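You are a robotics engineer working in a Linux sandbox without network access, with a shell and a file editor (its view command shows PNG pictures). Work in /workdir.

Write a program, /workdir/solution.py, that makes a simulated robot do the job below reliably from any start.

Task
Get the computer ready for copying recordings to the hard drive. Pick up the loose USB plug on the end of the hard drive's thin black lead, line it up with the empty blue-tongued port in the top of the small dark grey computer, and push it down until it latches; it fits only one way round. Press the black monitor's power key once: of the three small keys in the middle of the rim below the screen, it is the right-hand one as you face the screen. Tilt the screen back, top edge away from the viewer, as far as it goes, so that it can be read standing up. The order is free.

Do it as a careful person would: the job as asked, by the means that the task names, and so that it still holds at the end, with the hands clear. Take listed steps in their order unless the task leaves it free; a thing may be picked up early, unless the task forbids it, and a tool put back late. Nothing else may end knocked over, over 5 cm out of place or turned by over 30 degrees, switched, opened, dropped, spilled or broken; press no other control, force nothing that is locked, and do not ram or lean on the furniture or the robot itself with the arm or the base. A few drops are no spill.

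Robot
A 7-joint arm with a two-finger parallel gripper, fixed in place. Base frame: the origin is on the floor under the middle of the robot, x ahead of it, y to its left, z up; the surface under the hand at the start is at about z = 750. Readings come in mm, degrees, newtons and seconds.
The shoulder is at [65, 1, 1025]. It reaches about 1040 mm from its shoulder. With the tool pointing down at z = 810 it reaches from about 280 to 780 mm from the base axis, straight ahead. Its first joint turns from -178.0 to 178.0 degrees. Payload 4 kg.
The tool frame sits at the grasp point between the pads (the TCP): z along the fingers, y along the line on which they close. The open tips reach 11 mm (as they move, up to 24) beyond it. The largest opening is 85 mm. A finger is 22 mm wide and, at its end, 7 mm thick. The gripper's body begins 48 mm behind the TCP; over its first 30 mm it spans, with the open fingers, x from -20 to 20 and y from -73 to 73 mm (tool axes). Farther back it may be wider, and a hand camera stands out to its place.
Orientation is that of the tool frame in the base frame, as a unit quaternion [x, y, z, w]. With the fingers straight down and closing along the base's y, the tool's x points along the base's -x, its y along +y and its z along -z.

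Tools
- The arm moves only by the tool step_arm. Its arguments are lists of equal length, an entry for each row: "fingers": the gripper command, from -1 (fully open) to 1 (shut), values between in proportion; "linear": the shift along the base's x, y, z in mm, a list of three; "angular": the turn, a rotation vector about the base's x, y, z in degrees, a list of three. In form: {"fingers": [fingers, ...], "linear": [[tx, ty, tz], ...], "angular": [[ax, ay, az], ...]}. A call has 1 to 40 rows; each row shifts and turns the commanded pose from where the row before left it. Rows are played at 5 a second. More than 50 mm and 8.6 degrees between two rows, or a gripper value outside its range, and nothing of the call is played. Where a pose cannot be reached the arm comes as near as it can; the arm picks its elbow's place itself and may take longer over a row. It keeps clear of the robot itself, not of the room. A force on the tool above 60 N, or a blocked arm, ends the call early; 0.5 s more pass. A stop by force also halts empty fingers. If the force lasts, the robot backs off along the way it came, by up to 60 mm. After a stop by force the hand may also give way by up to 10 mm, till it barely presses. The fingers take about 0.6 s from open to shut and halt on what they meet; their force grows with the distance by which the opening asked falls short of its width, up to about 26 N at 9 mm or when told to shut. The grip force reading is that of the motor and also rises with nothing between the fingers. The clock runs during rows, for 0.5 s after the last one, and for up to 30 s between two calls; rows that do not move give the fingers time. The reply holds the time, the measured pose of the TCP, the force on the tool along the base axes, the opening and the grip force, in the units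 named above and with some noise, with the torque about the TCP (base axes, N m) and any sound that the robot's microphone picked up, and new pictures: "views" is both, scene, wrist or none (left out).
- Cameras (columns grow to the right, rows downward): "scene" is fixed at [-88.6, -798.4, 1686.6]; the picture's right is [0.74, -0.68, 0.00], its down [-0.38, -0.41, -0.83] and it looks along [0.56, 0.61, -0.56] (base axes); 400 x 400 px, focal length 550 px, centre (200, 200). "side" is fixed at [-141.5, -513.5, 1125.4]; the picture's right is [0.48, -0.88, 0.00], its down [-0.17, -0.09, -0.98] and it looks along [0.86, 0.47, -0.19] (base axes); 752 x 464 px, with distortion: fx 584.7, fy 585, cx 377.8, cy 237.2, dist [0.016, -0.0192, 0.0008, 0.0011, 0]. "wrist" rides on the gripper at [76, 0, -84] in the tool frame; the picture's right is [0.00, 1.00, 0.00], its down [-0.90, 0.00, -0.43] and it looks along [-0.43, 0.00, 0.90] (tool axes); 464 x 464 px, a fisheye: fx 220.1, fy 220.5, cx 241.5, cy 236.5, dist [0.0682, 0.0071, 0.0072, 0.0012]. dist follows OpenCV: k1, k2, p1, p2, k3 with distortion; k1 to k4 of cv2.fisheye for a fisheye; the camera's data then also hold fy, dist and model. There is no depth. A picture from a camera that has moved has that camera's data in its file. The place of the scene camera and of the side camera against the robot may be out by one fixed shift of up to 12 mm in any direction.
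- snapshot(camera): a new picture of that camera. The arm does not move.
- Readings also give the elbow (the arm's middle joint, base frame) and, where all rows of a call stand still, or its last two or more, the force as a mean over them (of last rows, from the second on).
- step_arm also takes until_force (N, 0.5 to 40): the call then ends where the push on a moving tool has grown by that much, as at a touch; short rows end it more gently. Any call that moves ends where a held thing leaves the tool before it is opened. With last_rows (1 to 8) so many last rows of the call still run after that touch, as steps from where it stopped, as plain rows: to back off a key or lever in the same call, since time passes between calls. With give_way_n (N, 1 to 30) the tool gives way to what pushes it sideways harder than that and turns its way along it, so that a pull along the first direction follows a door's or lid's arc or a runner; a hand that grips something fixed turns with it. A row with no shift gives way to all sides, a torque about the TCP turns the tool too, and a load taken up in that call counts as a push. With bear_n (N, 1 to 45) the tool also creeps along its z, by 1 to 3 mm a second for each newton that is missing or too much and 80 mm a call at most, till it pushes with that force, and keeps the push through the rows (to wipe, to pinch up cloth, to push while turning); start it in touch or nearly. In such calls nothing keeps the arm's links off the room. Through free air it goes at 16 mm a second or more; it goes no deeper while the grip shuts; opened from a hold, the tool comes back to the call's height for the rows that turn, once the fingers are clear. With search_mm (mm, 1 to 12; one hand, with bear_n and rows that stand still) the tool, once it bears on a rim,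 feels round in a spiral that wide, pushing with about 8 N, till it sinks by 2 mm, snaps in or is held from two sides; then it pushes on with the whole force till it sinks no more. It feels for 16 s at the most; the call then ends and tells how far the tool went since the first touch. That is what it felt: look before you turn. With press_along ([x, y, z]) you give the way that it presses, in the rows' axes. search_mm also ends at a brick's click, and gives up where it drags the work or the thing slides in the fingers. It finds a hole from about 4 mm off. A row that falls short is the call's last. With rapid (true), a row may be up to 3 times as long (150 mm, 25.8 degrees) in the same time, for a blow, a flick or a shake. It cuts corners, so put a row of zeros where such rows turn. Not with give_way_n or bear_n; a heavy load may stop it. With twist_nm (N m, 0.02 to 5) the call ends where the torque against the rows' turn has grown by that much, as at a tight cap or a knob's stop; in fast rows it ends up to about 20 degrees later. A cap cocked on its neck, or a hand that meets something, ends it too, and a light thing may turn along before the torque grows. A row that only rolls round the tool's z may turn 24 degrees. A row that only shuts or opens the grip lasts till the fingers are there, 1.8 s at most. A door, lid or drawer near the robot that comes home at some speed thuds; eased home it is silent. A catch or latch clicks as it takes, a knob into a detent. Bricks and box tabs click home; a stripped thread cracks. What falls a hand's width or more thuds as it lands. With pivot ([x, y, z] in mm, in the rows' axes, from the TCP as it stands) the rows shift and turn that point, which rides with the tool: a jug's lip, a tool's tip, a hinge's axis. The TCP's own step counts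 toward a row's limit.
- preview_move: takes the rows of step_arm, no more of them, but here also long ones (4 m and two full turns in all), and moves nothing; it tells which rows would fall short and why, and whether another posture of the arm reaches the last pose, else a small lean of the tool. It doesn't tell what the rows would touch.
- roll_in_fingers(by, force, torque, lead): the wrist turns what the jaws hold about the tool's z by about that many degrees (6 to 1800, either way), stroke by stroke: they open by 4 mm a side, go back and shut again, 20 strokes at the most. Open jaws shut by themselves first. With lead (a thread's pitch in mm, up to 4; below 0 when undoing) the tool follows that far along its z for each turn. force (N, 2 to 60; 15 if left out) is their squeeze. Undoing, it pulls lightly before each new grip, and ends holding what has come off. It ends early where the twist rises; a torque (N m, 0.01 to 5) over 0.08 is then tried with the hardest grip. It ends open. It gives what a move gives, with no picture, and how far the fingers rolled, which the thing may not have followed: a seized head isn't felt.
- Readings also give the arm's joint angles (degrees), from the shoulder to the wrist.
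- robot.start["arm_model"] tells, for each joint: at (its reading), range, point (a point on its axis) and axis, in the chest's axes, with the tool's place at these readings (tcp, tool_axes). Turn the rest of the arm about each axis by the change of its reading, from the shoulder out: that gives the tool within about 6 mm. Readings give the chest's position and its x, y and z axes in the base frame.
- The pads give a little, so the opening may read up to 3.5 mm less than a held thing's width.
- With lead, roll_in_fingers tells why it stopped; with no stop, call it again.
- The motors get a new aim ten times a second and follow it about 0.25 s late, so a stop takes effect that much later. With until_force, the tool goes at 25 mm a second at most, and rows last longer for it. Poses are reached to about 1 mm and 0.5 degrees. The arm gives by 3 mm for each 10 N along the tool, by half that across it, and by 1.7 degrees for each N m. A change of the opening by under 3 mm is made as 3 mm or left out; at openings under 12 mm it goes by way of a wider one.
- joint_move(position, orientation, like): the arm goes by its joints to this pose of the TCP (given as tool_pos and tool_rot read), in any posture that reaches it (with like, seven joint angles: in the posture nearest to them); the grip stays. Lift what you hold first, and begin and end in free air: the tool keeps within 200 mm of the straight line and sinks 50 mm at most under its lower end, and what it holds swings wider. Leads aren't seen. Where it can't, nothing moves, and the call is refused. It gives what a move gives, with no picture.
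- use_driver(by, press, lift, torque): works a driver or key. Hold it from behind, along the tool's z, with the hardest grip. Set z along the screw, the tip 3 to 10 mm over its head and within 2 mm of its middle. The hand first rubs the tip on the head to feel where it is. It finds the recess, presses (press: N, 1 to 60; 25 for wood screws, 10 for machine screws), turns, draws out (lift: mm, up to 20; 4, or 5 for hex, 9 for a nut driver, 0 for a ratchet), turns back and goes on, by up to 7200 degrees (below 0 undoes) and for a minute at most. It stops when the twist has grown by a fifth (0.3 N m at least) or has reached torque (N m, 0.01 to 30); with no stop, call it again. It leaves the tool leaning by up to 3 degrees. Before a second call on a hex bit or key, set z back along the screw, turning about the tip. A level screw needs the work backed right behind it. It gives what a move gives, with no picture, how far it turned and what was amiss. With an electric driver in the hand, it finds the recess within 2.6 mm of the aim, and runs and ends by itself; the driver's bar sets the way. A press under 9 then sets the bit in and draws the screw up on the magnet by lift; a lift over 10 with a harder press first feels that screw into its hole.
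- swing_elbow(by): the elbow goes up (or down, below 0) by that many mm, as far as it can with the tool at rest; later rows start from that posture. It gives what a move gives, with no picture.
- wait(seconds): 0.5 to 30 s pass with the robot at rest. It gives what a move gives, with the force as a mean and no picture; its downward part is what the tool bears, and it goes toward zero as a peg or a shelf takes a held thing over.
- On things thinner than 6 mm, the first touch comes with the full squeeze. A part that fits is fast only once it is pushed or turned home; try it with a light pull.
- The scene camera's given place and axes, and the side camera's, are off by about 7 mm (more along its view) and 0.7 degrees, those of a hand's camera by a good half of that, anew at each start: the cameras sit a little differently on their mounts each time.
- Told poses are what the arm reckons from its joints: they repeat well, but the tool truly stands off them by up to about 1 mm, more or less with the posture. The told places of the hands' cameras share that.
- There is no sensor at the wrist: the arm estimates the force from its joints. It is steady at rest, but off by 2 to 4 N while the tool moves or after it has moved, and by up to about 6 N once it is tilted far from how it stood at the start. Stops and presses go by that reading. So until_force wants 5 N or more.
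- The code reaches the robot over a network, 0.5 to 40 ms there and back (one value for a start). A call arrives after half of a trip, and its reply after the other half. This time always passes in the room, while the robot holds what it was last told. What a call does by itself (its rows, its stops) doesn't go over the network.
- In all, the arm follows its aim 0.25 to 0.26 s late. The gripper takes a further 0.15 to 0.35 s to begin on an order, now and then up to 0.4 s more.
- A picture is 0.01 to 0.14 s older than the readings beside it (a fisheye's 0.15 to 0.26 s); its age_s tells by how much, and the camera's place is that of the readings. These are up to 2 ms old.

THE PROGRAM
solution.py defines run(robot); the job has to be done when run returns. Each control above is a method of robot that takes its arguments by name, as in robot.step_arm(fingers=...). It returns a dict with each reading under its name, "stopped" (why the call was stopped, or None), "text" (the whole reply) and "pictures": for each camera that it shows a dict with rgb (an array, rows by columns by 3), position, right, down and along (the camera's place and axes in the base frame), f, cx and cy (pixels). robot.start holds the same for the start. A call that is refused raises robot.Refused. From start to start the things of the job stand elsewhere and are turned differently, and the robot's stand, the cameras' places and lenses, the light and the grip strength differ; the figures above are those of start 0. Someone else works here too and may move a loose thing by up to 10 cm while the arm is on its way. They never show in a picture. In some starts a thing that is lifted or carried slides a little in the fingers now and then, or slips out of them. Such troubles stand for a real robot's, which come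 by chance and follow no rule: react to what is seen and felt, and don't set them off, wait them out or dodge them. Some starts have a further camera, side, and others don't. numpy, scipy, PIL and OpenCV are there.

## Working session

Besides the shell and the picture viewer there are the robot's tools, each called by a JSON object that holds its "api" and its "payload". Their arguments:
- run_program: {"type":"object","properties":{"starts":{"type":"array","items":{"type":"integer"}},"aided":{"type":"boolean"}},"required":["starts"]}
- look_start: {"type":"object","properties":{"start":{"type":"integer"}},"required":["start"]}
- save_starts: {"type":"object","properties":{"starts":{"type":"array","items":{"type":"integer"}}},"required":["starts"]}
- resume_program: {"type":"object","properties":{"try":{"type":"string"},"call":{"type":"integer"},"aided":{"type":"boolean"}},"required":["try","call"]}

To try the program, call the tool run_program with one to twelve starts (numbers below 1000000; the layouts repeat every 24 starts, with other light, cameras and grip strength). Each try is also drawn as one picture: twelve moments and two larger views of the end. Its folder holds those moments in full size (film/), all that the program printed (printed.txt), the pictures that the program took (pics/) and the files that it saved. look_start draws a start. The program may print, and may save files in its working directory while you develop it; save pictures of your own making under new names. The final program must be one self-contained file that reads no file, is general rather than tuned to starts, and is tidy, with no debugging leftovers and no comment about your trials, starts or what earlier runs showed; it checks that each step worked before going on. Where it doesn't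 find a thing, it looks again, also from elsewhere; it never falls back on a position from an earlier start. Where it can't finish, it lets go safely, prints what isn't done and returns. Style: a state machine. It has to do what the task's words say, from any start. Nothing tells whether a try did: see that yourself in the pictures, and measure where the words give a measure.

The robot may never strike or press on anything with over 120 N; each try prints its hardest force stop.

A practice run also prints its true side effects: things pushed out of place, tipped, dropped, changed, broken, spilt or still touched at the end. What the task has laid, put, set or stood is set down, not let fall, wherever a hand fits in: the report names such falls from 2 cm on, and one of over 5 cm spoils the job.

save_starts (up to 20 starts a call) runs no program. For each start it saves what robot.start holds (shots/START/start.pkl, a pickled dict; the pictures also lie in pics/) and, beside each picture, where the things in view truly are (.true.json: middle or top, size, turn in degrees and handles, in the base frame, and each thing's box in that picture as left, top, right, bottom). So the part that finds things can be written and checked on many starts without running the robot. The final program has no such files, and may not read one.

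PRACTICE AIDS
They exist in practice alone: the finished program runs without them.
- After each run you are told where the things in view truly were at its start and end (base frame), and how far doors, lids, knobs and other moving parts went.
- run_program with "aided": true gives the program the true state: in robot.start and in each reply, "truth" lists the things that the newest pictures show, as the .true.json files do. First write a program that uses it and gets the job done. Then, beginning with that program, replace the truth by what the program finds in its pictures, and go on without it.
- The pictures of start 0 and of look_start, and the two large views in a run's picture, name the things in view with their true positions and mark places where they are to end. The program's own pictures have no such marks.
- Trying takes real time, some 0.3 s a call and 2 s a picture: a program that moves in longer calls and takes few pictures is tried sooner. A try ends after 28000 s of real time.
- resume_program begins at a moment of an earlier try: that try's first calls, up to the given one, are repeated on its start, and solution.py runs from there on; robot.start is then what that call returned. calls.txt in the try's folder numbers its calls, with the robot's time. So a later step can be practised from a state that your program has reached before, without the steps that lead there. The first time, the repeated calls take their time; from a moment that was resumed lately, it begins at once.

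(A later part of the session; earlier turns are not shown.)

```bash
cd /workdir && sed -n 830,1225p solution.py
```

```text
            place = places[(clutter(self.desk_view, places, 80) + np.abs(gaps - 300) / 2000).argmin()]
            self.spot = Plug(place, azimuth(place) + side * 110, False)
        return self.check_lie

    def check_lie(self):
        """Decides whether the plug can be gripped for the port as it lies, and else how to lay it anew."""
        place, yaw, flat = self.plug
        self.roll = 0
        if np.linalg.norm(place - self.spot.place) < 70 and abs(wrap(yaw - self.spot.yaw)) < 65:
            if flat:
                right_way_up = not self.sees_label(self.plug)
            else:       # a plug that leans to its left hides the label from both sides
                right_way_up = self.sees_label(self.plug) or not self.sees_label(Plug(place, yaw + 180, flat))
            if right_way_up and (self.by_width or not flat):
                return self.view_plug
            self.roll = 40 * (1 if right_way_up or not flat and self.layings % 2 else -1)
        self.layings += 1
        if self.layings % 4 == 0:
            raise Trouble("the plug does not stay the right way up")
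        return self.shift_plug

    def holds_plug(self):
        return self.arm.fingers > 0.9 and 5 < self.arm.opening < 19

    def grasp(self, plug, way, lean, roll):
        """The pose in which the fingertips are beside a plug's body, just over the surface."""
        ahead = way * heading(plug.yaw)
        axes = turn(heading(plug.yaw), roll) @ leaning(azimuth(ahead), lean)
        lowest = 1.2 + 11 * abs(axes[2, 0]) + 14 * abs(axes[2, 1])
        return plug.place + lean / 5 * ahead + lowest * UP - FINGERTIP * axes[:, 2], axes

    def shifting_grasp(self):
        """A grasp from above that the arm can get to, and from which the wrist can turn to the spot."""
        swing = wrap(self.spot.yaw - self.plug.yaw) - wrap(azimuth(self.spot.place) - azimuth(self.plug.place))
        for roll, lean, way in itertools.product((0, 20, -20), (28, 0, 50), (-1, 1)):
            position, axes = self.grasp(self.plug, way, lean, roll)
            wrist = wrap(azimuth(way * heading(self.plug.yaw)) - azimuth(self.plug.place))
            if (max(abs(wrist), abs(wrist + swing)) < 165
                    and self.arm.planner.postures(position - 50 * axes[:, 2], axes, self.arm.joints)):
                return way, lean, roll
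        raise Trouble("the plug lies out of reach")

    def shift_plug(self):
        """Takes the plug from where it lies and lays it on the bare spot."""
        arm = self.arm
        for _ in range(3):
            way, lean, roll = self.shifting_grasp()
            position, axes = self.grasp(self.plug, way, lean, roll)
            arm.travel(position - 50 * axes[:, 2], axes)
            if self.sight_plug():
                break
        position, axes = self.grasp(self.plug, way, lean, roll)
        arm.grip(32)
        arm.go(position - 22 * axes[:, 2], axes, 10)
        arm.move(position, axes, 4, until_force=8)
        arm.grip(0)
        self.trail = [(arm.position, axes)]
        if not self.holds_plug():
            raise Trouble("the fingers missed the plug")
        self.carry(arm.position + 60 * UP, axes, 10)
        position, laid = self.grasp(self.spot, way, lean, self.roll)
        midway = level(arm.position + position) / 2 + arm.position[2] * UP
        self.carry(midway, turn(UP, wrap(self.spot.yaw - self.plug.yaw) / 2) @ axes, 25)
        self.carry(position + 60 * UP, laid, 25)
        self.lay_down(position, laid)
        self.plug = self.spot
        self.sight_plug(70)
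        return self.check_lie

    def carry(self, position, axes, step):
        self.arm.go(position, axes, step)
        self.trail.append((position, axes))
        if not self.holds_plug():
            raise Trouble("the plug has slipped out")

    def lay_down(self, position, axes):
        """Sets the plug down; if one end comes first, it is levered level before the fingers open."""
        arm = self.arm
        arm.go(position + 35 * UP, axes, 15)
        arm.move(position + 0.5 * UP, axes, 3, until_force=10)
        for _ in range(4):
            if arm.position[2] > position[2] + 3:
                arm.hold(6, bear_n=18, **PRESS_DOWN)
        arm.grip(arm.opening + 16)
        self.trail, self.hint = [], position
        self.back_off()

    def view_plug(self):
        """Measures the plug's place from straight above."""
        ahead, flat = heading(self.plug.yaw), self.plug.flat
        self.arm.travel(self.plug.place + 85 * UP + MOUNT[0] * ahead, frame(-UP, -ahead))
        if not self.sight_plug() or self.plug.flat != flat:
            raise Trouble("the plug has moved")
        return self.grip_faces if not self.by_width else self.grip_width if flat else self.roll_plug

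    def grip_faces(self):
        """Grips the plug by its broad faces, with the fingers slanted toward its tip."""
        arm, place, ahead = self.arm, self.plug.place, heading(self.plug.yaw)
        axes = turn(heading(self.plug.yaw + 90), EDGE_LEAN - 90) @ frame(-UP, -ahead)
        position = place - 12.4 * ahead + 1.2 * UP - axes @ [11, 0, FINGERTIP]
        arm.grip(35)
        arm.go(position - 30 * axes[:, 2], axes)
        arm.move(position, axes, 5, until_force=10)
        arm.grip(0)
        self.trail = [(arm.position, arm.axes)]
        if not 6.8 < arm.opening < 9.2 or arm.position[2] > position[2] + 3:
            raise Trouble("the plug does not sit square in the fingers")
        self.tip = arm.axes.T @ (place + PLUG_MIDDLE * ahead + PLUG_WIDTH / 2 * UP - arm.position) * [1, 0, 1]
        return self.bring_plug

    def roll_plug(self):
        """Rolls the plug on to its label between the fingers, and shuts them before the lead can turn it back."""
        arm, ahead, left = self.arm, heading(self.plug.yaw), heading(self.plug.yaw + 90)
        gap, axes = 16.0, turn(ahead, 30) @ frame(-UP, -ahead)
        hinge = self.plug.place - 8 * ahead + 3.5 * left - axes @ [0, gap / 2, FINGERTIP]
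        arc = [hinge + 15.8 * (np.cos(a) * left + np.sin(a) * UP) for a in np.radians(np.linspace(108, 52, 22))]
        arm.grip(gap)
        arm.go(arc[0] + 20 * UP, axes)
        arm.go(arc[0] + UP, axes, 6)
        arm.hold(5, bear_n=8, **PRESS_DOWN)
        arm.rows(np.diff(arc, axis=0), np.zeros((21, 3)), bear_n=8, **PRESS_DOWN)
        arm.grip(0)
        self.trail = [(arm.position, arm.axes)]
        arm.go(level(arm.position + FINGERTIP * arm.axes[:, 2]) + (DESK + 10 + FINGERTIP) * UP, frame(-UP, -ahead))
        return self.bed_plug

    def grip_width(self):
        """Grips a plug that lies flat across its width, high enough for the desk to right it if it leans."""
        arm, ahead = self.arm, heading(self.plug.yaw)
        position = self.plug.place - 8 * ahead + (4 + FINGERTIP) * UP
        arm.grip(35)
        arm.go(position + 25 * UP, frame(-UP, -ahead))
        arm.move(position, step=5, until_force=10)
        arm.grip(0)
        return self.bed_plug

    def bed_plug(self):
        """Presses the held plug on to the desk, rocking, so that it lies square and deep between the pads."""
        arm = self.arm
        self.trail = [self.grasp(self.plug, -1, 0, 40)]     # let go in this pose, it rolls back on to its edge
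        rocking = np.outer(np.repeat([2.5, -2.5, 2.5, -2.5], [3, 6, 6, 3]), heading(self.plug.yaw + 90))
        for _ in range(3):
            arm.hold(8, bear_n=20, **PRESS_DOWN)
            arm.rows(0 * rocking, rocking, bear_n=20, pivot=[0, 0, -22], **PRESS_DOWN)
            arm.hold(3, bear_n=10, **PRESS_DOWN)
            if 14.3 < arm.opening < 15.6 and arm.position[2] < DESK + FINGERTIP + 3:
                self.tip = np.array([-PLUG_MIDDLE - 8, 0, arm.position[2] - DESK - PLUG_THICKNESS / 2])
                return self.bring_plug
        raise Trouble("the plug does not sit square in the fingers")

    # ------------------------------------------------------------ plugging in

    def bring_plug(self):
        """Carries the plug, tip down, to the port, and checks on the way that the computer has stayed."""
        arm, az = self.arm, azimuth(self.computer)
        # Should it have to be laid back, the tip goes first: a plug set down on its rear end kinks its lead.
        self.trail = [self.grasp(self.plug, -1, 45 if self.by_width else EDGE_LEAN - 45, 0)]
        self.carry(arm.position + 80 * UP, arm.axes, 12)
        self.carry(500 * heading(az) + (DESK + 160) * UP, leaning(az, 0), 25)
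        self.carry(*self.overview(), 20)
        score, port, _ = self.fit_port(arm.look(), [self.port_yaw], 50)
        if score < 0.25 or np.linalg.norm(port - self.port) > 12:
            self.port = None
            raise Trouble("the computer is not where it was")
        arm.travel(self.over_port(-50, 0, 50), self.port_axes)
        arm.go(self.over_port(0, 0, 25), step=12)
        self.lines = list(SWEEP_LINES)
        return self.touch_top

    def port_frame(self):
        return turn(UP, azimuth(self.inward))

    def over_port(self, inward, aside, up):
        """Where the TCP is when the plug's tip is so far from the port."""
        return self.port + self.port_frame() @ [inward, aside, up] - self.port_axes @ self.tip

    def tip_offset(self):
        """From the port to the plug's tip: inward, aside and up."""
        return (self.arm.position + self.arm.axes @ self.tip - self.port) @ self.port_frame()

    def depth(self):
        return self.top - self.tip_offset()[2]

    def load(self):
        """The force on the plug: inward, aside and up."""
        return (self.arm.force - self.free_force) @ self.port_frame()

    def nudge(self, shift, count=3, pitch=0, **options):
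        """Shifts the aim of the plug's tip (inward, aside, up), and pitches the hand about the tip."""
        arm, axes = self.arm, self.port_frame()
        stopped = arm.rows([axes @ shift / count] * count, [axes[:, 1] * pitch / count] * count,
                           pivot=(arm.axes @ self.tip).tolist(), **options)
        if not self.holds_plug():
            raise Trouble("the plug has slipped out")
        return stopped

    def press(self, inward, aside, down, pitch=0):
        """One step toward pressing the plug with these forces."""
        self.nudge(np.clip((self.load() + [inward, aside, -down]) * [0.35, 0.3, 0.45], -2.5, 2.5), pitch=pitch)

    def ease_off(self):
        for _ in range(16):
            self.press(0, 0, -2)
            if self.load()[2] < 2:
                break

    def touch_top(self):
        """Sets the plug's tip down just beyond the port."""
        if not self.lines:
            raise Trouble("the plug does not go into the port")
        reach, aside = self.lines[0]
        self.arm.go(self.over_port(reach, aside, 14), self.port_axes, 6)
        self.free_force = self.arm.force
        self.nudge([0, 0, -30], 40, until_force=5)
        self.top = self.tip_offset()[2]
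        for _ in range(8):      # the stop may come short of the top, so the tip must be felt to sink no more
            if self.top < (-3.5 if self.by_width else -8):
                break
            self.nudge([0, 0, -PRELOAD])
            before, self.top = self.top, self.tip_offset()[2]
            if self.top > before - 0.5:
                return self.sweep
        raise Trouble("the plug has shifted in the fingers")

    def sweep(self):
        """Draws the tip lightly back over the port until it drops in or is held."""
        reach, aside = self.lines.pop(0)
        heights, drags = [self.top], []
        for _ in range(int(2 * reach / 1.4) + 2):
            self.nudge([-1.4, np.clip(0.5 * (aside - self.tip_offset()[1]), -0.5, 0.5), 0])
            heights.append(self.tip_offset()[2])
            drags.append(self.load()[0])
            if heights[-1] < max(heights[-3:]) - 1.2 or drags[-1] > min(np.median(drags[2:] + [3.5]) + 3, 6.3):
                return self.push_home
        return self.lift_tip

    def lift_tip(self):
        self.ease_off()
        self.nudge([0, 0, max(self.depth(), 0) + 10], 8)
        return self.touch_top

    def straighten(self, way):
        """A plug that has turned in the fingers meets the port early or late and sticks in its mouth.
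        Moving the hand on till it is over the port turns the plug back."""
        for _ in range(4):
            self.press(0, 0, 11)
        if abs(self.tip_offset()[0]) > 3 and self.depth() < 4.5:
            for force in np.minimum(np.arange(4, 24), 15):
                if way * self.tip_offset()[0] > -0.5:
                    break
                self.press(way * force, 0, 8)

    def push_home(self):
        """Pushes lightly into the port's mouth, then firmly; where the plug sticks, it is wiggled and rocked."""
        self.arm.heard, way = "", -np.sign(self.tip_offset()[0])
        self.straighten(way)
        start, pitched = self.tip_offset(), 0
        remedies = [(3, 0, 0), (-3, 0, 0), (0, 3, 0), (0, -3, 0)] + [(0, 0, 2 * way)] * 5 + [(0, 0, -2 * way)] * 10
        for _ in range(60):
            force = 25 if self.depth() > 4.5 else 11
            stuck = self.load()[2] > force - 2.5
            finger = self.arm.position + self.arm.axes @ [-11, 0, FINGERTIP]
            if stuck and 4.5 < self.depth() < 16 and finger[2] < COMPUTER_TOP + 1.5:
                return self.grip_higher
            if stuck and not remedies:
                break
            inward, aside, pitch = remedies.pop(0) if stuck else (0, 0, 0)
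            self.press(inward, aside, force, pitch)
            pitched += pitch
            if "snap" in self.arm.heard:
                return self.let_go
            if np.linalg.norm(level(self.tip_offset() - start)) > 5 + abs(pitched) / 2:
                break
        return self.lift_tip

    def grip_higher(self):
        """Takes a new hold on a plug that stands in the port, but has slid too deep into the fingers to go home."""
        arm = self.arm
        self.ease_off()
        arm.grip(arm.opening + 6)
        arm.go(arm.position + 6 * UP, step=3)
        arm.grip(0)
        self.tip = self.tip - arm.axes.T @ (6 * UP)
        return self.push_home

    def let_go(self):
        self.ease_off()
        self.arm.grip(35)
        self.trail = []
        self.back_off()
        if plug_stands(self.arm.look(), self.port) < 0.15:
            self.hint = self.port
            raise Trouble("the port is empty again")
        return self.finish_part

    # ------------------------------------------------------------ the monitor

    def facing_pose(self, point):
        """Tool axes that put an upper corner of the shut fingers on a point of the screen, and that corner."""
        arm, options = self.arm, []
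        for off in (-20, 20, -40, 40):
            axes = leaning(self.facing + off, 60)
            corner = axes @ [11, 7 * np.sign(off), FINGERTIP]
            postures = arm.planner.postures(point - 90 * heading(self.facing + off) + 40 * UP - corner,
                                            axes, arm.joints)
            if postures:
                options.append((min(arm.planner.slack(postures[0]), 15), -abs(off), -off, axes, corner))
        if not options:
            raise Trouble("the monitor is out of reach")
        return max(options, key=lambda option: option[:3])[3:]

    def find_key(self):
        self.revisit_monitor()
        arm, into = self.arm, heading(self.facing)
        self.key = self.screen - 3 * into + 3 * heading(self.facing - 90) + KEY_HEIGHT * UP
        axes, self.corner = self.facing_pose(self.key)
        self.key_view = self.key - 70 * unit(level(axes[:, 2])) + 30 * UP - self.corner
        arm.travel(self.key_view - 50 * axes[:, 2] + 50 * UP, axes)
        arm.go(self.key_view, axes)
        lamp = find_lamp(arm.look(), self.key, self.facing, 30)
        if self.lamp_was_lit is None:
            self.lamp_was_lit = lamp is not None
        if self.lamp_was_lit != (lamp is not None):
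            self.back_off()
            return self.finish_part
        if lamp is not None:
            self.key = level(lamp) - 1.2 * into + 1.1 * heading(self.facing - 90) + KEY_HEIGHT * UP
        return self.feel_rim

    def feel_rim(self):
        """Touches the bare rim beside the keys lightly, to learn just how far off it is."""
        arm, into = self.arm, heading(self.facing)
        beside = self.key + 26 * heading(self.facing - 90) + 2 * UP - self.corner
        arm.grip(0)
        arm.go(beside - 9 * into, step=15)
        forces = []
        for _ in range(22):
            arm.rows([0.5 * into] * 2 + [0 * into] * 2, np.zeros((4, 3)))
            forces.append(-arm.force @ into)
            if len(forces) > 2 and forces[-1] > np.median(forces) + 2.5:
                self.key = self.key + ((arm.position - beside) @ into - KEY_RISE) * into
                self.face = level(self.key) + KEY_RISE * into
                arm.rows([-5 * into] * 3, np.zeros((3, 3)))
                return self.press_key
        raise Trouble("the rim is not where it was seen")

    def press_key(self):
        """Presses and lets go in one brisk, short stroke, so that the key has no time to chatter."""
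        arm, into = self.arm, heading(self.facing)
        front = self.key + heading(self.facing - 90) - self.corner
        arm.go(front - 10 * into, step=10)
        arm.go(front - 5 * into, step=2)
        arm.rows(np.outer([(front - arm.position) @ into + KEY_STROKE, -14, 0], into), np.zeros((3, 3)))
        arm.go(self.key_view, step=15)
        arm.grip(85)
        if self.lamp_was_lit == (find_lamp(arm.look(), self.key, self.facing, 30) is not None):
            raise Trouble("the lamp has not changed")
        self.back_off()
        return self.finish_part

    def push_screen(self):
        """Pushes the top of the rim back until the hinge is felt at its stop, and no harder."""
        if self.face is None:
            self.revisit_monitor()
            self.face = self.screen
        arm, into = self.arm, heading(self.facing)
        rim = self.face + (MONITOR_TOP - 11) * UP
        axes, corner = self.facing_pose(rim)
        arm.travel(rim - 90 * into + 40 * UP - corner, axes)
        arm.grip(0)
        arm.go(rim - 28 * into - corner, axes, 20)
        arm.go(rim - 20 * into - corner, axes, 3)
        idle, drag, gone = arm.force, [], -20
        for _ in range(36):
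            step = (2.0 if gone < TILT_TRAVEL - 16 else 0.7) * into
            arm.rows([step] * 3 + [0 * step] * 2, np.zeros((5, 3)))
            gone, force = (arm.position + corner - rim) @ into, (idle - arm.force) @ into
            stiffer = force > np.median(drag[-6:] or [6]) + 3
            at_stop = gone > TILT_TRAVEL - 3 and stiffer or gone > TILT_TRAVEL + 4 and force > 5
            if at_stop or force > 16 or gone > TILT_TRAVEL + 8:
                break
            if force > 4:
                drag.append(force)
        arm.rows([-1.5 * into] * 14, np.zeros((14, 3)))
        if not at_stop:
            raise Trouble("the screen's stop was not felt")
        self.back_off()
        return self.finish_part


def run(robot):
    Job(robot).run()
```

```bash
cd /workdir && cp solution.py dev/final_085.py
```

```text
(no output)
```

{"api": "run_program", "payload": {"starts": [312,314,315,317,319,321,324,326,327,330,333,334]}}

```text
start 312: the program ran to its end; ended at 326 s after 176 calls; force stops 0; side effects: none; picture: runs/085_start312/film.png
truly, at the start (base frame, mm): hard drive plug middle [442.0, -159.0, 757.0], turned 33.0 degrees; small computer middle [878.0, 175.0, 815.0], turned 172.0 degrees; monitor power key middle [621.0, -348.0, 820.0], slid to -0.0 (shut 0.0, open 1.0); monitor screen middle [636.0, -334.0, 962.0], turned to 0.0 degrees (shut -15.0, open 4.0)
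truly, at the end (base frame, mm): hard drive plug middle [912.0, 241.0, 891.0], turned 172.0 degrees; small computer middle [878.0, 175.0, 815.0], turned 172.0 degrees; monitor power key middle [602.0, -360.0, 836.0], slid to -0.0 (shut 0.0, open 1.0); monitor screen middle [648.0, -327.0, 968.0], turned to -15.0 degrees (shut -15.0, open 4.0)
truly, parts that move: monitor power key slides from 0 (shut) to 1 (open) mm: -0 at the start, -0 to -0 on the way, -0 at the end; monitor screen turns from -15 (shut) to 4 (open) degrees: 0 at the start, -15 to 0.3 on the way, -15 at the end; monitor dimmer key slides from 0 (shut) to 1 (open) mm: -0 at the start, -0 to -0 on the way, -0 at the end; monitor brighter key slides from 0 (shut) to 1 (open) mm: -0 at the start, -0 to -0 on the way, -0 at the end; tuner display turns from -150 (shut) to 150 (open) degrees: -0 at the start, -0 to -0 on the way, -0 at the end; computer power button slides from 0 (shut) to 2 (open) mm: -0 at the start, -0 to -0 on the way, -0 at the end; capo lever turns from 0 (shut) to -24 (open) degrees: 0 at the start, 0 to 0 on the way, 0 at the end; spruce ukulele e string tuning peg turns from 0 (shut) to 360 (open) degrees: 0 at the start, 0 to 0 on the way, 0 at the end

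start 314: the program ran to its end; ended at 309 s after 169 calls; force stops 0; side effects: none; picture: runs/085_start314/film.png
truly, at the start (base frame, mm): hard drive plug middle [442.0, -159.0, 757.0], turned 33.0 degrees; small computer middle [887.0, 132.0, 815.0], turned -98.0 degrees; monitor screen middle [636.0, -334.0, 962.0], turned to 0.0 degrees (shut -15.0, open 4.0); hard drive lead middle [540.0, -27.0, 753.0]; tuner display middle [516.0, -295.0, 800.0], turned to -0.0 degrees (shut -150.0, open 150.0); external hard drive middle [690.0, -25.0, 758.0], turned -90.0 degrees; pliers handle middle [433.0, -278.0, 758.0], turned to -0.0 degrees (shut 0.0, open 62.0); clip tuner middle [513.0, -304.0, 774.0], turned -26.0 degrees
truly, at the end (base frame, mm): hard drive plug middle [821.0, 167.0, 891.0], turned -98.0 degrees; small computer middle [887.0, 132.0, 815.0], turned -98.0 degrees; monitor screen middle [649.0, -328.0, 968.0], turned to -15.0 degrees (shut -15.0, open 4.0)
truly, parts that move: monitor screen turns from -15 (shut) to 4 (open) degrees: 0 at the start, -15 to 0.4 on the way, -15 at the end; tuner display turns from -150 (shut) to 150 (open) degrees: -0 at the start, -0 to -0 on the way, -0 at the end; pliers handle turns from 0 (shut) to 62 (open) degrees: -0 at the start, -0 to -0 on the way, -0 at the end; spruce ukulele e string tuning peg turns from 0 (shut) to 360 (open) degrees: 0 at the start, 0 to 0 on the way, 0 at the end; computer power button slides from 0 (shut) to 2 (open) mm: -0 at the start, -0 to -0 on the way, -0 at the end; capo lever turns from 0 (shut) to -24 (open) degrees: 0 at the start, 0 to 0 on the way, 0 at the end; mahogany ukulele c string tuning peg turns from 0 (shut) to 360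 (open) degrees: -0 at the start, -0 to -0 on the way, -0 at the end; mahogany ukulele g string tuning peg turns from 0 (shut) to 360 (open) degrees: -0 at the start, -0 to -0 on the way, -0 at the end

start 315: the program ran to its end; ended at 338 s after 177 calls; force stops 0; side effects: none; picture: runs/085_start315/film.png
truly, at the start (base frame, mm): hard drive plug middle [442.0, -159.0, 757.0], turned 33.0 degrees; small computer middle [881.0, 111.0, 815.0], turned -98.0 degrees; monitor screen middle [636.0, -334.0, 962.0], turned to 0.0 degrees (shut -15.0, open 4.0); tuner display middle [516.0, -295.0, 800.0], turned to -0.0 degrees (shut -150.0, open 150.0); side cutting pliers middle [352.0, -279.0, 757.0], turned -90.0 degrees
truly, at the end (base frame, mm): hard drive plug middle [814.0, 144.0, 892.0], turned -96.0 degrees; small computer middle [881.0, 111.0, 815.0], turned -98.0 degrees; monitor power key middle [602.0, -361.0, 836.0], slid to -0.0 (shut 0.0, open 1.0); monitor screen middle [649.0, -328.0, 968.0], turned to -15.0 degrees (shut -15.0, open 4.0)
truly, parts that move: monitor screen turns from -15 (shut) to 4 (open) degrees: 0 at the start, -15 to 0.2 on the way, -15 at the end; tuner display turns from -150 (shut) to 150 (open) degrees: -0 at the start, -0 to -0 on the way, -0 at the end; computer power button slides from 0 (shut) to 2 (open) mm: -0 at the start, -0 to -0 on the way, -0 at the end; capo lever turns from 0 (shut) to -24 (open) degrees: 0 at the start, 0 to 0 on the way, 0 at the end; spruce ukulele c string tuning peg turns from 0 (shut) to 360 (open) degrees: -0 at the start, -0 to -0 on the way, -0 at the end; spruce ukulele g string tuning peg turns from 0 (shut) to 360 (open) degrees: -0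 at the start, -0 to -0 on the way, -0 at the end; pliers handle turns from 0 (shut) to 62 (open) degrees: -0 at the start, -0 to -0 on the way, -0 at the end; mahogany ukulele c string tuning peg turns from 0 (shut) to 360 (open) degrees: -0 at the start, -0 to -0 on the way, -0 at the end

start 317: the program ran to its end; ended at 303 s after 168 calls; force stops 0; side effects: none; picture: runs/085_start317/film.png
truly, at the start (base frame, mm): hard drive plug middle [442.0, -209.0, 757.0], turned 33.0 degrees; small computer middle [851.0, 60.0, 815.0], turned 178.0 degrees; monitor power key middle [621.0, -398.0, 820.0], slid to -0.0 (shut 0.0, open 1.0); monitor screen middle [636.0, -384.0, 962.0], turned to 0.0 degrees (shut -15.0, open 4.0); hard drive lead middle [540.0, -77.0, 753.0]; video plug middle [778.0, 2.0, 895.0], turned 178.0 degrees; tuner display middle [516.0, -345.0, 800.0], turned to -0.0 degrees (shut -150.0, open 150.0); external hard drive middle [690.0, -75.0, 758.0], turned -90.0 degrees
truly, at the end (base frame, mm): hard drive plug middle [879.0, 129.0, 891.0], turned 178.0 degrees; small computer middle [851.0, 60.0, 815.0], turned 178.0 degrees; monitor power key middle [602.0, -410.0, 836.0], slid to -0.0 (shut 0.0, open 1.0); monitor screen middle [648.0, -377.0, 968.0], turned to -15.0 degrees (shut -15.0, open 4.0)
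truly, parts that move: monitor power key slides from 0 (shut) to 1 (open) mm: -0 at the start, -0 to -0 on the way, -0 at the end; monitor screen turns from -15 (shut) to 4 (open) degrees: 0 at the start, -15 to 0.3 on the way, -15 at the end; tuner display turns from -150 (shut) to 150 (open) degrees: -0 at the start, -0 to -0 on the way, -0 at the end; spruce ukulele e string tuning peg turns from 0 (shut) to 360 (open) degrees: 0 at the start, 0 to 0 on the way, 0 at the end; spruce ukulele a string tuning peg turns from 0 (shut) to 360 (open) degrees: 0 at the start, 0 to 0 on the way, 0 at the end; monitor dimmer key slides from 0 (shut) to 1 (open) mm: -0 at the start, -0 to -0 on the way, -0 at the end; monitor brighter key slides from 0 (shut) to 1 (open) mm: -0 at the start, -0 to -0 on the way, -0 at the end; computer power button slides from 0 (shut) to 2 (open) mm: -0 at the start, -0 to -0 on the way, -0 at the end

start 319: the program ran to its end; ended at 329 s after 180 calls; force stops 0; side effects: none; picture: runs/085_start319/film.png
truly, at the start (base frame, mm): hard drive plug middle [442.0, -159.0, 757.0], turned 33.0 degrees; small computer middle [850.0, 46.0, 815.0], turned 180.0 degrees; monitor power key middle [621.0, -348.0, 820.0], slid to -0.0 (shut 0.0, open 1.0); monitor screen middle [636.0, -334.0, 962.0], turned to 0.0 degrees (shut -15.0, open 4.0); hard drive lead middle [540.0, -27.0, 753.0]; tuner display middle [516.0, -295.0, 800.0], turned to -0.0 degrees (shut -150.0, open 150.0); pliers handle middle [433.0, -278.0, 758.0], turned to -0.0 degrees (shut 0.0, open 62.0); monitor dimmer key middle [599.0, -312.0, 820.0], slid to -0.0 (shut 0.0, open 1.0); side cutting pliers middle [352.0, -279.0, 757.0],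 turned -90.0 degrees; clip tuner middle [513.0, -304.0, 774.0], turned -26.0 degrees; video plug middle [779.0, -14.0, 895.0], turned 180.0 degrees; mahogany ukulele c string tuning peg middle [460.0, -318.0, 768.0], turned to -0.0 degrees (shut 0.0, open 360.0); medium white string offcut middle [422.0, -297.0, 752.0]; monitor brighter key middle [610.0, -330.0, 820.0], slid to -0.0 (shut 0.0, open 1.0); tuner clip lever middle [510.0, -309.0, 761.0], turned to -3.3 degrees (shut -3.0, open 20.0); mahogany ukulele g string tuning peg middle [445.0, -349.0, 776.0], turned to -0.0 degrees (shut 0.0, open 360.0)
truly, at the end (base frame, mm): hard drive plug middle [876.0, 116.0, 891.0], turned 179.0 degrees; small computer middle [850.0, 46.0, 815.0], turned 180.0 degrees; monitor power key middle [602.0, -360.0, 836.0], slid to -0.0 (shut 0.0, open 1.0); monitor screen middle [648.0, -328.0, 968.0], turned to -15.0 degrees (shut -15.0, open 4.0)
truly, parts that move: monitor power key slides from 0 (shut) to 1 (open) mm: -0 at the start, -0 to -0 on the way, -0 at the end; monitor screen turns from -15 (shut) to 4 (open) degrees: 0 at the start, -15 to 0.3 on the way, -15 at the end; tuner display turns from -150 (shut) to 150 (open) degrees: -0 at the start, -0 to -0 on the way, -0 at the end; pliers handle turns from 0 (shut) to 62 (open) degrees: -0 at the start, -0 to -0 on the way, -0 at the end; monitor dimmer key slides from 0 (shut) to 1 (open) mm: -0 at the start, -0 to -0 on the way, -0 at the end; mahogany ukulele c string tuning peg turns from 0 (shut) to 360 (open) degrees: -0 at the start, -0 to -0 on the way, -0 at the end; monitor brighter key slides from 0 (shut) to 1 (open) mm: -0 at the start, -0 to -0 on the way, -0 at the end; tuner clip lever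 turns from -3 (shut) to 20 (open) degrees: -3.3 at the start, -3.3 to -3.3 on the way, -3.3 at the end

start 321: the program ran to its end; ended at 337 s after 178 calls; force stops 0; side effects: none; picture: runs/085_start321/film.png
truly, at the start (base frame, mm): hard drive plug middle [442.0, -159.0, 757.0], turned 33.0 degrees; small computer middle [886.0, 126.0, 815.0], turned -82.0 degrees; monitor screen middle [636.0, -334.0, 962.0], turned to 0.0 degrees (shut -15.0, open 4.0); tuner display middle [516.0, -295.0, 800.0], turned to -0.0 degrees (shut -150.0, open 150.0); hard drive lead middle [540.0, -27.0, 753.0]; clip tuner middle [513.0, -304.0, 774.0], turned -26.0 degrees; pliers handle middle [433.0, -278.0, 758.0], turned to -0.0 degrees (shut 0.0, open 62.0); mahogany ukulele c string tuning peg middle [460.0, -318.0, 768.0], turned to -0.0 degrees (shut 0.0, open 360.0); tuner clip lever middle [510.0, -309.0, 761.0], turned to -3.3 degrees (shut -3.0, open 20.0); side cutting pliers middle [352.0, -279.0, 757.0], turned -90.0 degrees; mahogany ukulele g string tuning peg middle [445.0, -349.0, 776.0], turned to -0.0 degrees (shut 0.0, open 360.0); monitor middle [660.0, -320.0, 844.0], turned -59.0 degrees; external hard drive middle [690.0, -25.0, 758.0], turned -90.0 degrees; mahogany ukulele e string tuning peg middle [536.0, -355.0, 767.0], turned to -0.0 degrees (shut 0.0, open 360.0); mahogany ukulele a string tuning peg middle [521.0, -386.0, 776.0], turned to -0.0 degrees (shut 0.0, open 360.0); nail clipper lever middle [437.0, -393.0, 768.0], turned to -0.0 degrees (shut 0.0, open 28.0)
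truly, at the end (base frame, mm): hard drive plug middle [813.0, 141.0, 891.0], turned -82.0 degrees; small computer middle [886.0, 126.0, 815.0], turned -82.0 degrees; monitor power key middle [602.0, -361.0, 836.0], slid to -0.0 (shut 0.0, open 1.0); monitor screen middle [648.0, -328.0, 968.0], turned to -15.0 degrees (shut -15.0, open 4.0)
truly, parts that move: monitor screen turns from -15 (shut) to 4 (open) degrees: 0 at the start, -15 to 0.3 on the way, -15 at the end; tuner display turns from -150 (shut) to 150 (open) degrees: -0 at the start, -0 to -0 on the way, -0 at the end; pliers handle turns from 0 (shut) to 62 (open) degrees: -0 at the start, -0 to -0 on the way, -0 at the end; mahogany ukulele c string tuning peg turns from 0 (shut) to 360 (open) degrees: -0 at the start, -0 to -0 on the way, -0 at the end; tuner clip lever turns from -3 (shut) to 20 (open) degrees: -3.3 at the start, -3.3 to -3.3 on the way, -3.3 at the end; mahogany ukulele g string tuning peg turns from 0 (shut) to 360 (open) degrees: -0 at the start, -0 to -0 on the way, -0 at the end; mahogany ukulele e string tuning peg turns from 0 (shut) to 360 (open) degrees: -0 at the start, -0 to -0 on the way, -0 at the end; mahogany ukulele a string tuning peg turns from 0 (shut) to 360 (open) degrees: -0 at the start, -0 to -0 on the way, -0 at the end

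start 324: the program ran to its end; ended at 321 s after 172 calls; force stops 0; side effects: none; picture: runs/085_start324/film.png
truly, at the start (base frame, mm): hard drive plug middle [236.0, -460.0, 757.0], turned -12.0 degrees; small computer middle [670.0, -479.0, 815.0], turned -123.0 degrees; monitor power key middle [228.0, -721.0, 820.0], slid to -0.0 (shut 0.0, open 1.0); monitor screen middle [249.0, -721.0, 962.0], turned to 0.0 degrees (shut -15.0, open 4.0); computer power button middle [588.0, -476.0, 881.0], slid to -0.0 (shut 0.0, open 2.0)
truly, at the end (base frame, mm): hard drive plug middle [624.0, -420.0, 891.0], turned -123.0 degrees; small computer middle [670.0, -479.0, 815.0], turned -123.0 degrees; monitor power key middle [206.0, -718.0, 836.0], slid to -0.0 (shut 0.0, open 1.0); monitor screen middle [262.0, -727.0, 968.0], turned to -15.0 degrees (shut -15.0, open 4.0)
truly, parts that move: monitor power key slides from 0 (shut) to 1 (open) mm: -0 at the start, -0 to -0 on the way, -0 at the end; monitor screen turns from -15 (shut) to 4 (open) degrees: 0 at the start, -15 to 0.3 on the way, -15 at the end; computer power button slides from 0 (shut) to 2 (open) mm: -0 at the start, -0 to -0 on the way, -0 at the end; capo lever turns from 0 (shut) to -24 (open) degrees: 0 at the start, 0 to 0 on the way, 0 at the end; spruce ukulele c string tuning peg turns from 0 (shut) to 360 (open) degrees: -0 at the start, -0 to -0 on the way, -0 at the end; spruce ukulele e string tuning peg turns from 0 (shut) to 360 (open) degrees: 0 at the start, 0 to 0 on the way, 0 at the end; spruce ukulele g string tuning peg turns from 0 (shut) to 360 (open) degrees: -0 at the start, -0 to -0 on the way, -0 at the end; spruce ukulele a string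 tuning peg turns from 0 (shut) to 360 (open) degrees: 0 at the start, 0 to 0 on the way, 0 at the end

start 326: the program ran to its end; ended at 287 s after 165 calls; force stops 0; side effects: none; picture: runs/085_start326/film.png
truly, at the start (base frame, mm): hard drive plug middle [442.0, -209.0, 757.0], turned 33.0 degrees; small computer middle [893.0, 60.0, 815.0], turned -177.0 degrees; monitor power key middle [621.0, -398.0, 820.0], slid to -0.0 (shut 0.0, open 1.0); monitor screen middle [636.0, -384.0, 962.0], turned to 0.0 degrees (shut -15.0, open 4.0); hard drive lead middle [540.0, -77.0, 753.0]
truly, at the end (base frame, mm): hard drive plug middle [914.0, 131.0, 891.0], turned -176.0 degrees; small computer middle [893.0, 60.0, 815.0], turned -177.0 degrees; monitor power key middle [602.0, -410.0, 836.0], slid to -0.0 (shut 0.0, open 1.0); monitor screen middle [648.0, -377.0, 968.0], turned to -15.0 degrees (shut -15.0, open 4.0)
truly, parts that move: monitor power key slides from 0 (shut) to 1 (open) mm: -0 at the start, -0 to -0 on the way, -0 at the end; monitor screen turns from -15 (shut) to 4 (open) degrees: 0 at the start, -15 to 0.2 on the way, -15 at the end; computer power button slides from 0 (shut) to 2 (open) mm: -0 at the start, -0 to -0 on the way, -0 at the end; capo lever turns from 0 (shut) to -24 (open) degrees: 0 at the start, 0 to 0 on the way, 0 at the end; spruce ukulele g string tuning peg turns from 0 (shut) to 360 (open) degrees: -0 at the start, -0 to -0 on the way, -0 at the end; spruce ukulele e string tuning peg turns from 0 (shut) to 360 (open) degrees: 0 at the start, 0 to 0 on the way, 0 at the end; spruce ukulele a string tuning peg turns from 0 (shut) to 360 (open) degrees: 0 at the start,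 0 to 0 on the way, 0 at the end; monitor dimmer key slides from 0 (shut) to 1 (open) mm: -0 at the start, -0 to -0 on the way, -0 at the end

start 327: the program ran to its end; ended at 323 s after 176 calls; force stops 0; side effects: none; picture: runs/085_start327/film.png
truly, at the start (base frame, mm): hard drive plug middle [442.0, -159.0, 757.0], turned 33.0 degrees; small computer middle [892.0, 75.0, 815.0], turned -100.0 degrees; monitor power key middle [621.0, -348.0, 820.0], slid to -0.0 (shut 0.0, open 1.0); monitor screen middle [636.0, -334.0, 962.0], turned to 0.0 degrees (shut -15.0, open 4.0)
truly, at the end (base frame, mm): hard drive plug middle [827.0, 111.0, 891.0], turned -100.0 degrees; small computer middle [892.0, 75.0, 815.0], turned -100.0 degrees; monitor power key middle [602.0, -362.0, 836.0], slid to -0.0 (shut 0.0, open 1.0); monitor screen middle [649.0, -329.0, 968.0], turned to -15.0 degrees (shut -15.0, open 4.0)
truly, parts that move: monitor power key slides from 0 (shut) to 1 (open) mm: -0 at the start, -0 to -0 on the way, -0 at the end; monitor screen turns from -15 (shut) to 4 (open) degrees: 0 at the start, -15 to 0.3 on the way, -15 at the end; computer power button slides from 0 (shut) to 2 (open) mm: -0 at the start, -0 to -0 on the way, -0 at the end; capo lever turns from 0 (shut) to -24 (open) degrees: 0 at the start, 0 to 0 on the way, 0 at the end; spruce ukulele c string tuning peg turns from 0 (shut) to 360 (open) degrees: -0 at the start, -0 to -0 on the way, -0 at the end; spruce ukulele e string tuning peg turns from 0 (shut) to 360 (open) degrees: 0 at the start, 0 to 0 on the way, 0 at the end; spruce ukulele a string tuning peg turns from 0 (shut) to 360 (open) degrees: 0 at the start, 0 to 0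 on the way, 0 at the end; monitor dimmer key slides from 0 (shut) to 1 (open) mm: -0 at the start, -0 to -0 on the way, -0 at the end

start 330: the program ran to its end; ended at 324 s after 179 calls; force stops 0; side effects: none; picture: runs/085_start330/film.png
truly, at the start (base frame, mm): hard drive plug middle [442.0, 41.0, 757.0], turned 33.0 degrees; small computer middle [810.0, 333.0, 815.0], turned -92.0 degrees; monitor power key middle [621.0, -148.0, 820.0], slid to -0.0 (shut 0.0, open 1.0); monitor screen middle [636.0, -134.0, 962.0], turned to 0.0 degrees (shut -15.0, open 4.0); tuner power button middle [500.0, -112.0, 795.0], slid to -0.0 (shut 0.0, open 1.0); tuner display middle [516.0, -95.0, 800.0], turned to -0.0 degrees (shut -150.0, open 150.0); monitor dimmer key middle [599.0, -112.0, 820.0], slid to -0.0 (shut 0.0, open 1.0); monitor brighter key middle [610.0, -130.0, 820.0], slid to -0.0 (shut 0.0, open 1.0); mahogany ukulele g string tuning peg middle [445.0, -148.0, 776.0], turned to -0.0 degrees (shut 0.0, open 360.0); clip tuner middle [513.0, -104.0, 774.0], turned -26.0 degrees; mahogany ukulele c string tuning peg middle [460.0, -118.0, 768.0], turned to -0.0 degrees (shut 0.0, open 360.0); nail clipper lever middle [437.0, -193.0, 768.0], turned to -0.0 degrees (shut 0.0, open 28.0); mahogany ukulele a string tuning peg middle [521.0, -186.0, 776.0], turned to -0.0 degrees (shut 0.0, open 360.0); mahogany ukulele e string tuning peg middle [536.0, -155.0, 767.0], turned to -0.0 degrees (shut 0.0, open 360.0); pliers handle middle [433.0, -78.0, 758.0], turned to -0.0 degrees (shut 0.0, open 62.0); nail clipper middle [436.0, -187.0, 756.0], turned -80.0 degrees
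truly, at the end (base frame, mm): hard drive plug middle [741.0, 360.0, 891.0], turned -92.0 degrees; small computer middle [810.0, 333.0, 815.0], turned -92.0 degrees; monitor power key middle [601.0, -160.0, 836.0], slid to -0.0 (shut 0.0, open 1.0); monitor screen middle [648.0, -127.0, 968.0], turned to -15.0 degrees (shut -15.0, open 4.0); monitor dimmer key middle [580.0, -124.0, 836.0], slid to -0.0 (shut 0.0, open 1.0)
truly, parts that move: monitor power key slides from 0 (shut) to 1 (open) mm: -0 at the start, -0 to -0 on the way, -0 at the end; monitor screen turns from -15 (shut) to 4 (open) degrees: 0 at the start, -15 to 0.3 on the way, -15 at the end; tuner power button slides from 0 (shut) to 1 (open) mm: -0 at the start, -0 to -0 on the way, -0 at the end; tuner display turns from -150 (shut) to 150 (open) degrees: -0 at the start, -0 to -0 on the way, -0 at the end; monitor dimmer key slides from 0 (shut) to 1 (open) mm: -0 at the start, -0 to -0 on the way, -0 at the end; monitor brighter key slides from 0 (shut) to 1 (open) mm: -0 at the start, -0 to -0 on the way, -0 at the end; mahogany ukulele g string tuning peg turns from 0 (shut) to 360 (open) degrees: -0 at the start, -0 to -0 on the way, -0 at the end; mahogany ukulele c string tuning peg turns from 0 (shut) to 360 (open) degrees: -0 at the start, -0 to -0 on the way, -0 at the end

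start 333: the program ran to its end; ended at 337 s after 179 calls; force stops 0; side effects: none; picture: runs/085_start333/film.png
truly, at the start (base frame, mm): hard drive plug middle [442.0, -209.0, 757.0], turned 33.0 degrees; small computer middle [905.0, 158.0, 815.0], turned -95.0 degrees; monitor power key middle [621.0, -398.0, 820.0], slid to -0.0 (shut 0.0, open 1.0); monitor screen middle [636.0, -384.0, 962.0], turned to 0.0 degrees (shut -15.0, open 4.0); spruce ukulele e string tuning peg middle [548.0, 289.0, 765.0], turned to 0.0 degrees (shut 0.0, open 360.0); spruce ukulele a string tuning peg middle [548.0, 323.0, 774.0], turned to 0.0 degrees (shut 0.0, open 360.0); hard drive lead middle [540.0, -77.0, 753.0]
truly, at the end (base frame, mm): hard drive plug middle [837.0, 188.0, 891.0], turned -95.0 degrees; small computer middle [905.0, 158.0, 815.0], turned -95.0 degrees; monitor power key middle [602.0, -410.0, 836.0], slid to -0.0 (shut 0.0, open 1.0); monitor screen middle [649.0, -378.0, 968.0], turned to -15.0 degrees (shut -15.0, open 4.0)
truly, parts that move: monitor power key slides from 0 (shut) to 1 (open) mm: -0 at the start, -0 to -0 on the way, -0 at the end; monitor screen turns from -15 (shut) to 4 (open) degrees: 0 at the start, -15 to 0.2 on the way, -15 at the end; spruce ukulele e string tuning peg turns from 0 (shut) to 360 (open) degrees: 0 at the start, 0 to 0 on the way, 0 at the end; spruce ukulele a string tuning peg turns from 0 (shut) to 360 (open) degrees: 0 at the start, 0 to 0 on the way, 0 at the end; tuner display turns from -150 (shut) to 150 (open) degrees: -0 at the start, -0 to -0 on the way, -0 at the end; computer power button slides from 0 (shut) to 2 (open) mm: -0 at the start, -0 to -0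 on the way, -0 at the end; capo lever turns from 0 (shut) to -24 (open) degrees: 0 at the start, 0 to 0 on the way, 0 at the end; pliers handle turns from 0 (shut) to 62 (open) degrees: -0 at the start, -0 to -0 on the way, -0 at the end

start 334: the program ran to its end; ended at 311 s after 169 calls; force stops 0; side effects: none; picture: runs/085_start334/film.png
truly, at the start (base frame, mm): hard drive plug middle [442.0, -159.0, 757.0], turned 33.0 degrees; small computer middle [775.0, 121.0, 815.0], turned -88.0 degrees; monitor power key middle [621.0, -348.0, 820.0], slid to -0.0 (shut 0.0, open 1.0); monitor screen middle [636.0, -334.0, 962.0], turned to 0.0 degrees (shut -15.0, open 4.0)
truly, at the end (base frame, mm): hard drive plug middle [704.0, 143.0, 891.0], turned -87.0 degrees; small computer middle [775.0, 121.0, 815.0], turned -88.0 degrees; monitor power key middle [602.0, -361.0, 836.0], slid to -0.0 (shut 0.0, open 1.0); monitor screen middle [649.0, -328.0, 968.0], turned to -15.0 degrees (shut -15.0, open 4.0)
truly, parts that move: monitor power key slides from 0 (shut) to 1 (open) mm: -0 at the start, -0 to -0 on the way, -0 at the end; monitor screen turns from -15 (shut) to 4 (open) degrees: 0 at the start, -15 to 0.3 on the way, -15 at the end; computer power button slides from 0 (shut) to 2 (open) mm: -0 at the start, -0 to -0 on the way, -0 at the end; capo lever turns from 0 (shut) to -24 (open) degrees: 0 at the start, 0 to 0 on the way, 0 at the end; spruce ukulele c string tuning peg turns from 0 (shut) to 360 (open) degrees: -0 at the start, -0 to -0 on the way, -0 at the end; spruce ukulele e string tuning peg turns from 0 (shut) to 360 (open) degrees: 0 at the start, 0 to 0 on the way, 0 at the end; spruce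 ukulele g string tuning peg turns from 0 (shut) to 360 (open) degrees: -0 at the start, -0 to -0 on the way, -0 at the end; spruce ukulele a string tuning peg turns from 0 (shut) to 360 (open) degrees: 0 at the start, 0 to 0 on the way, 0 at the end
```

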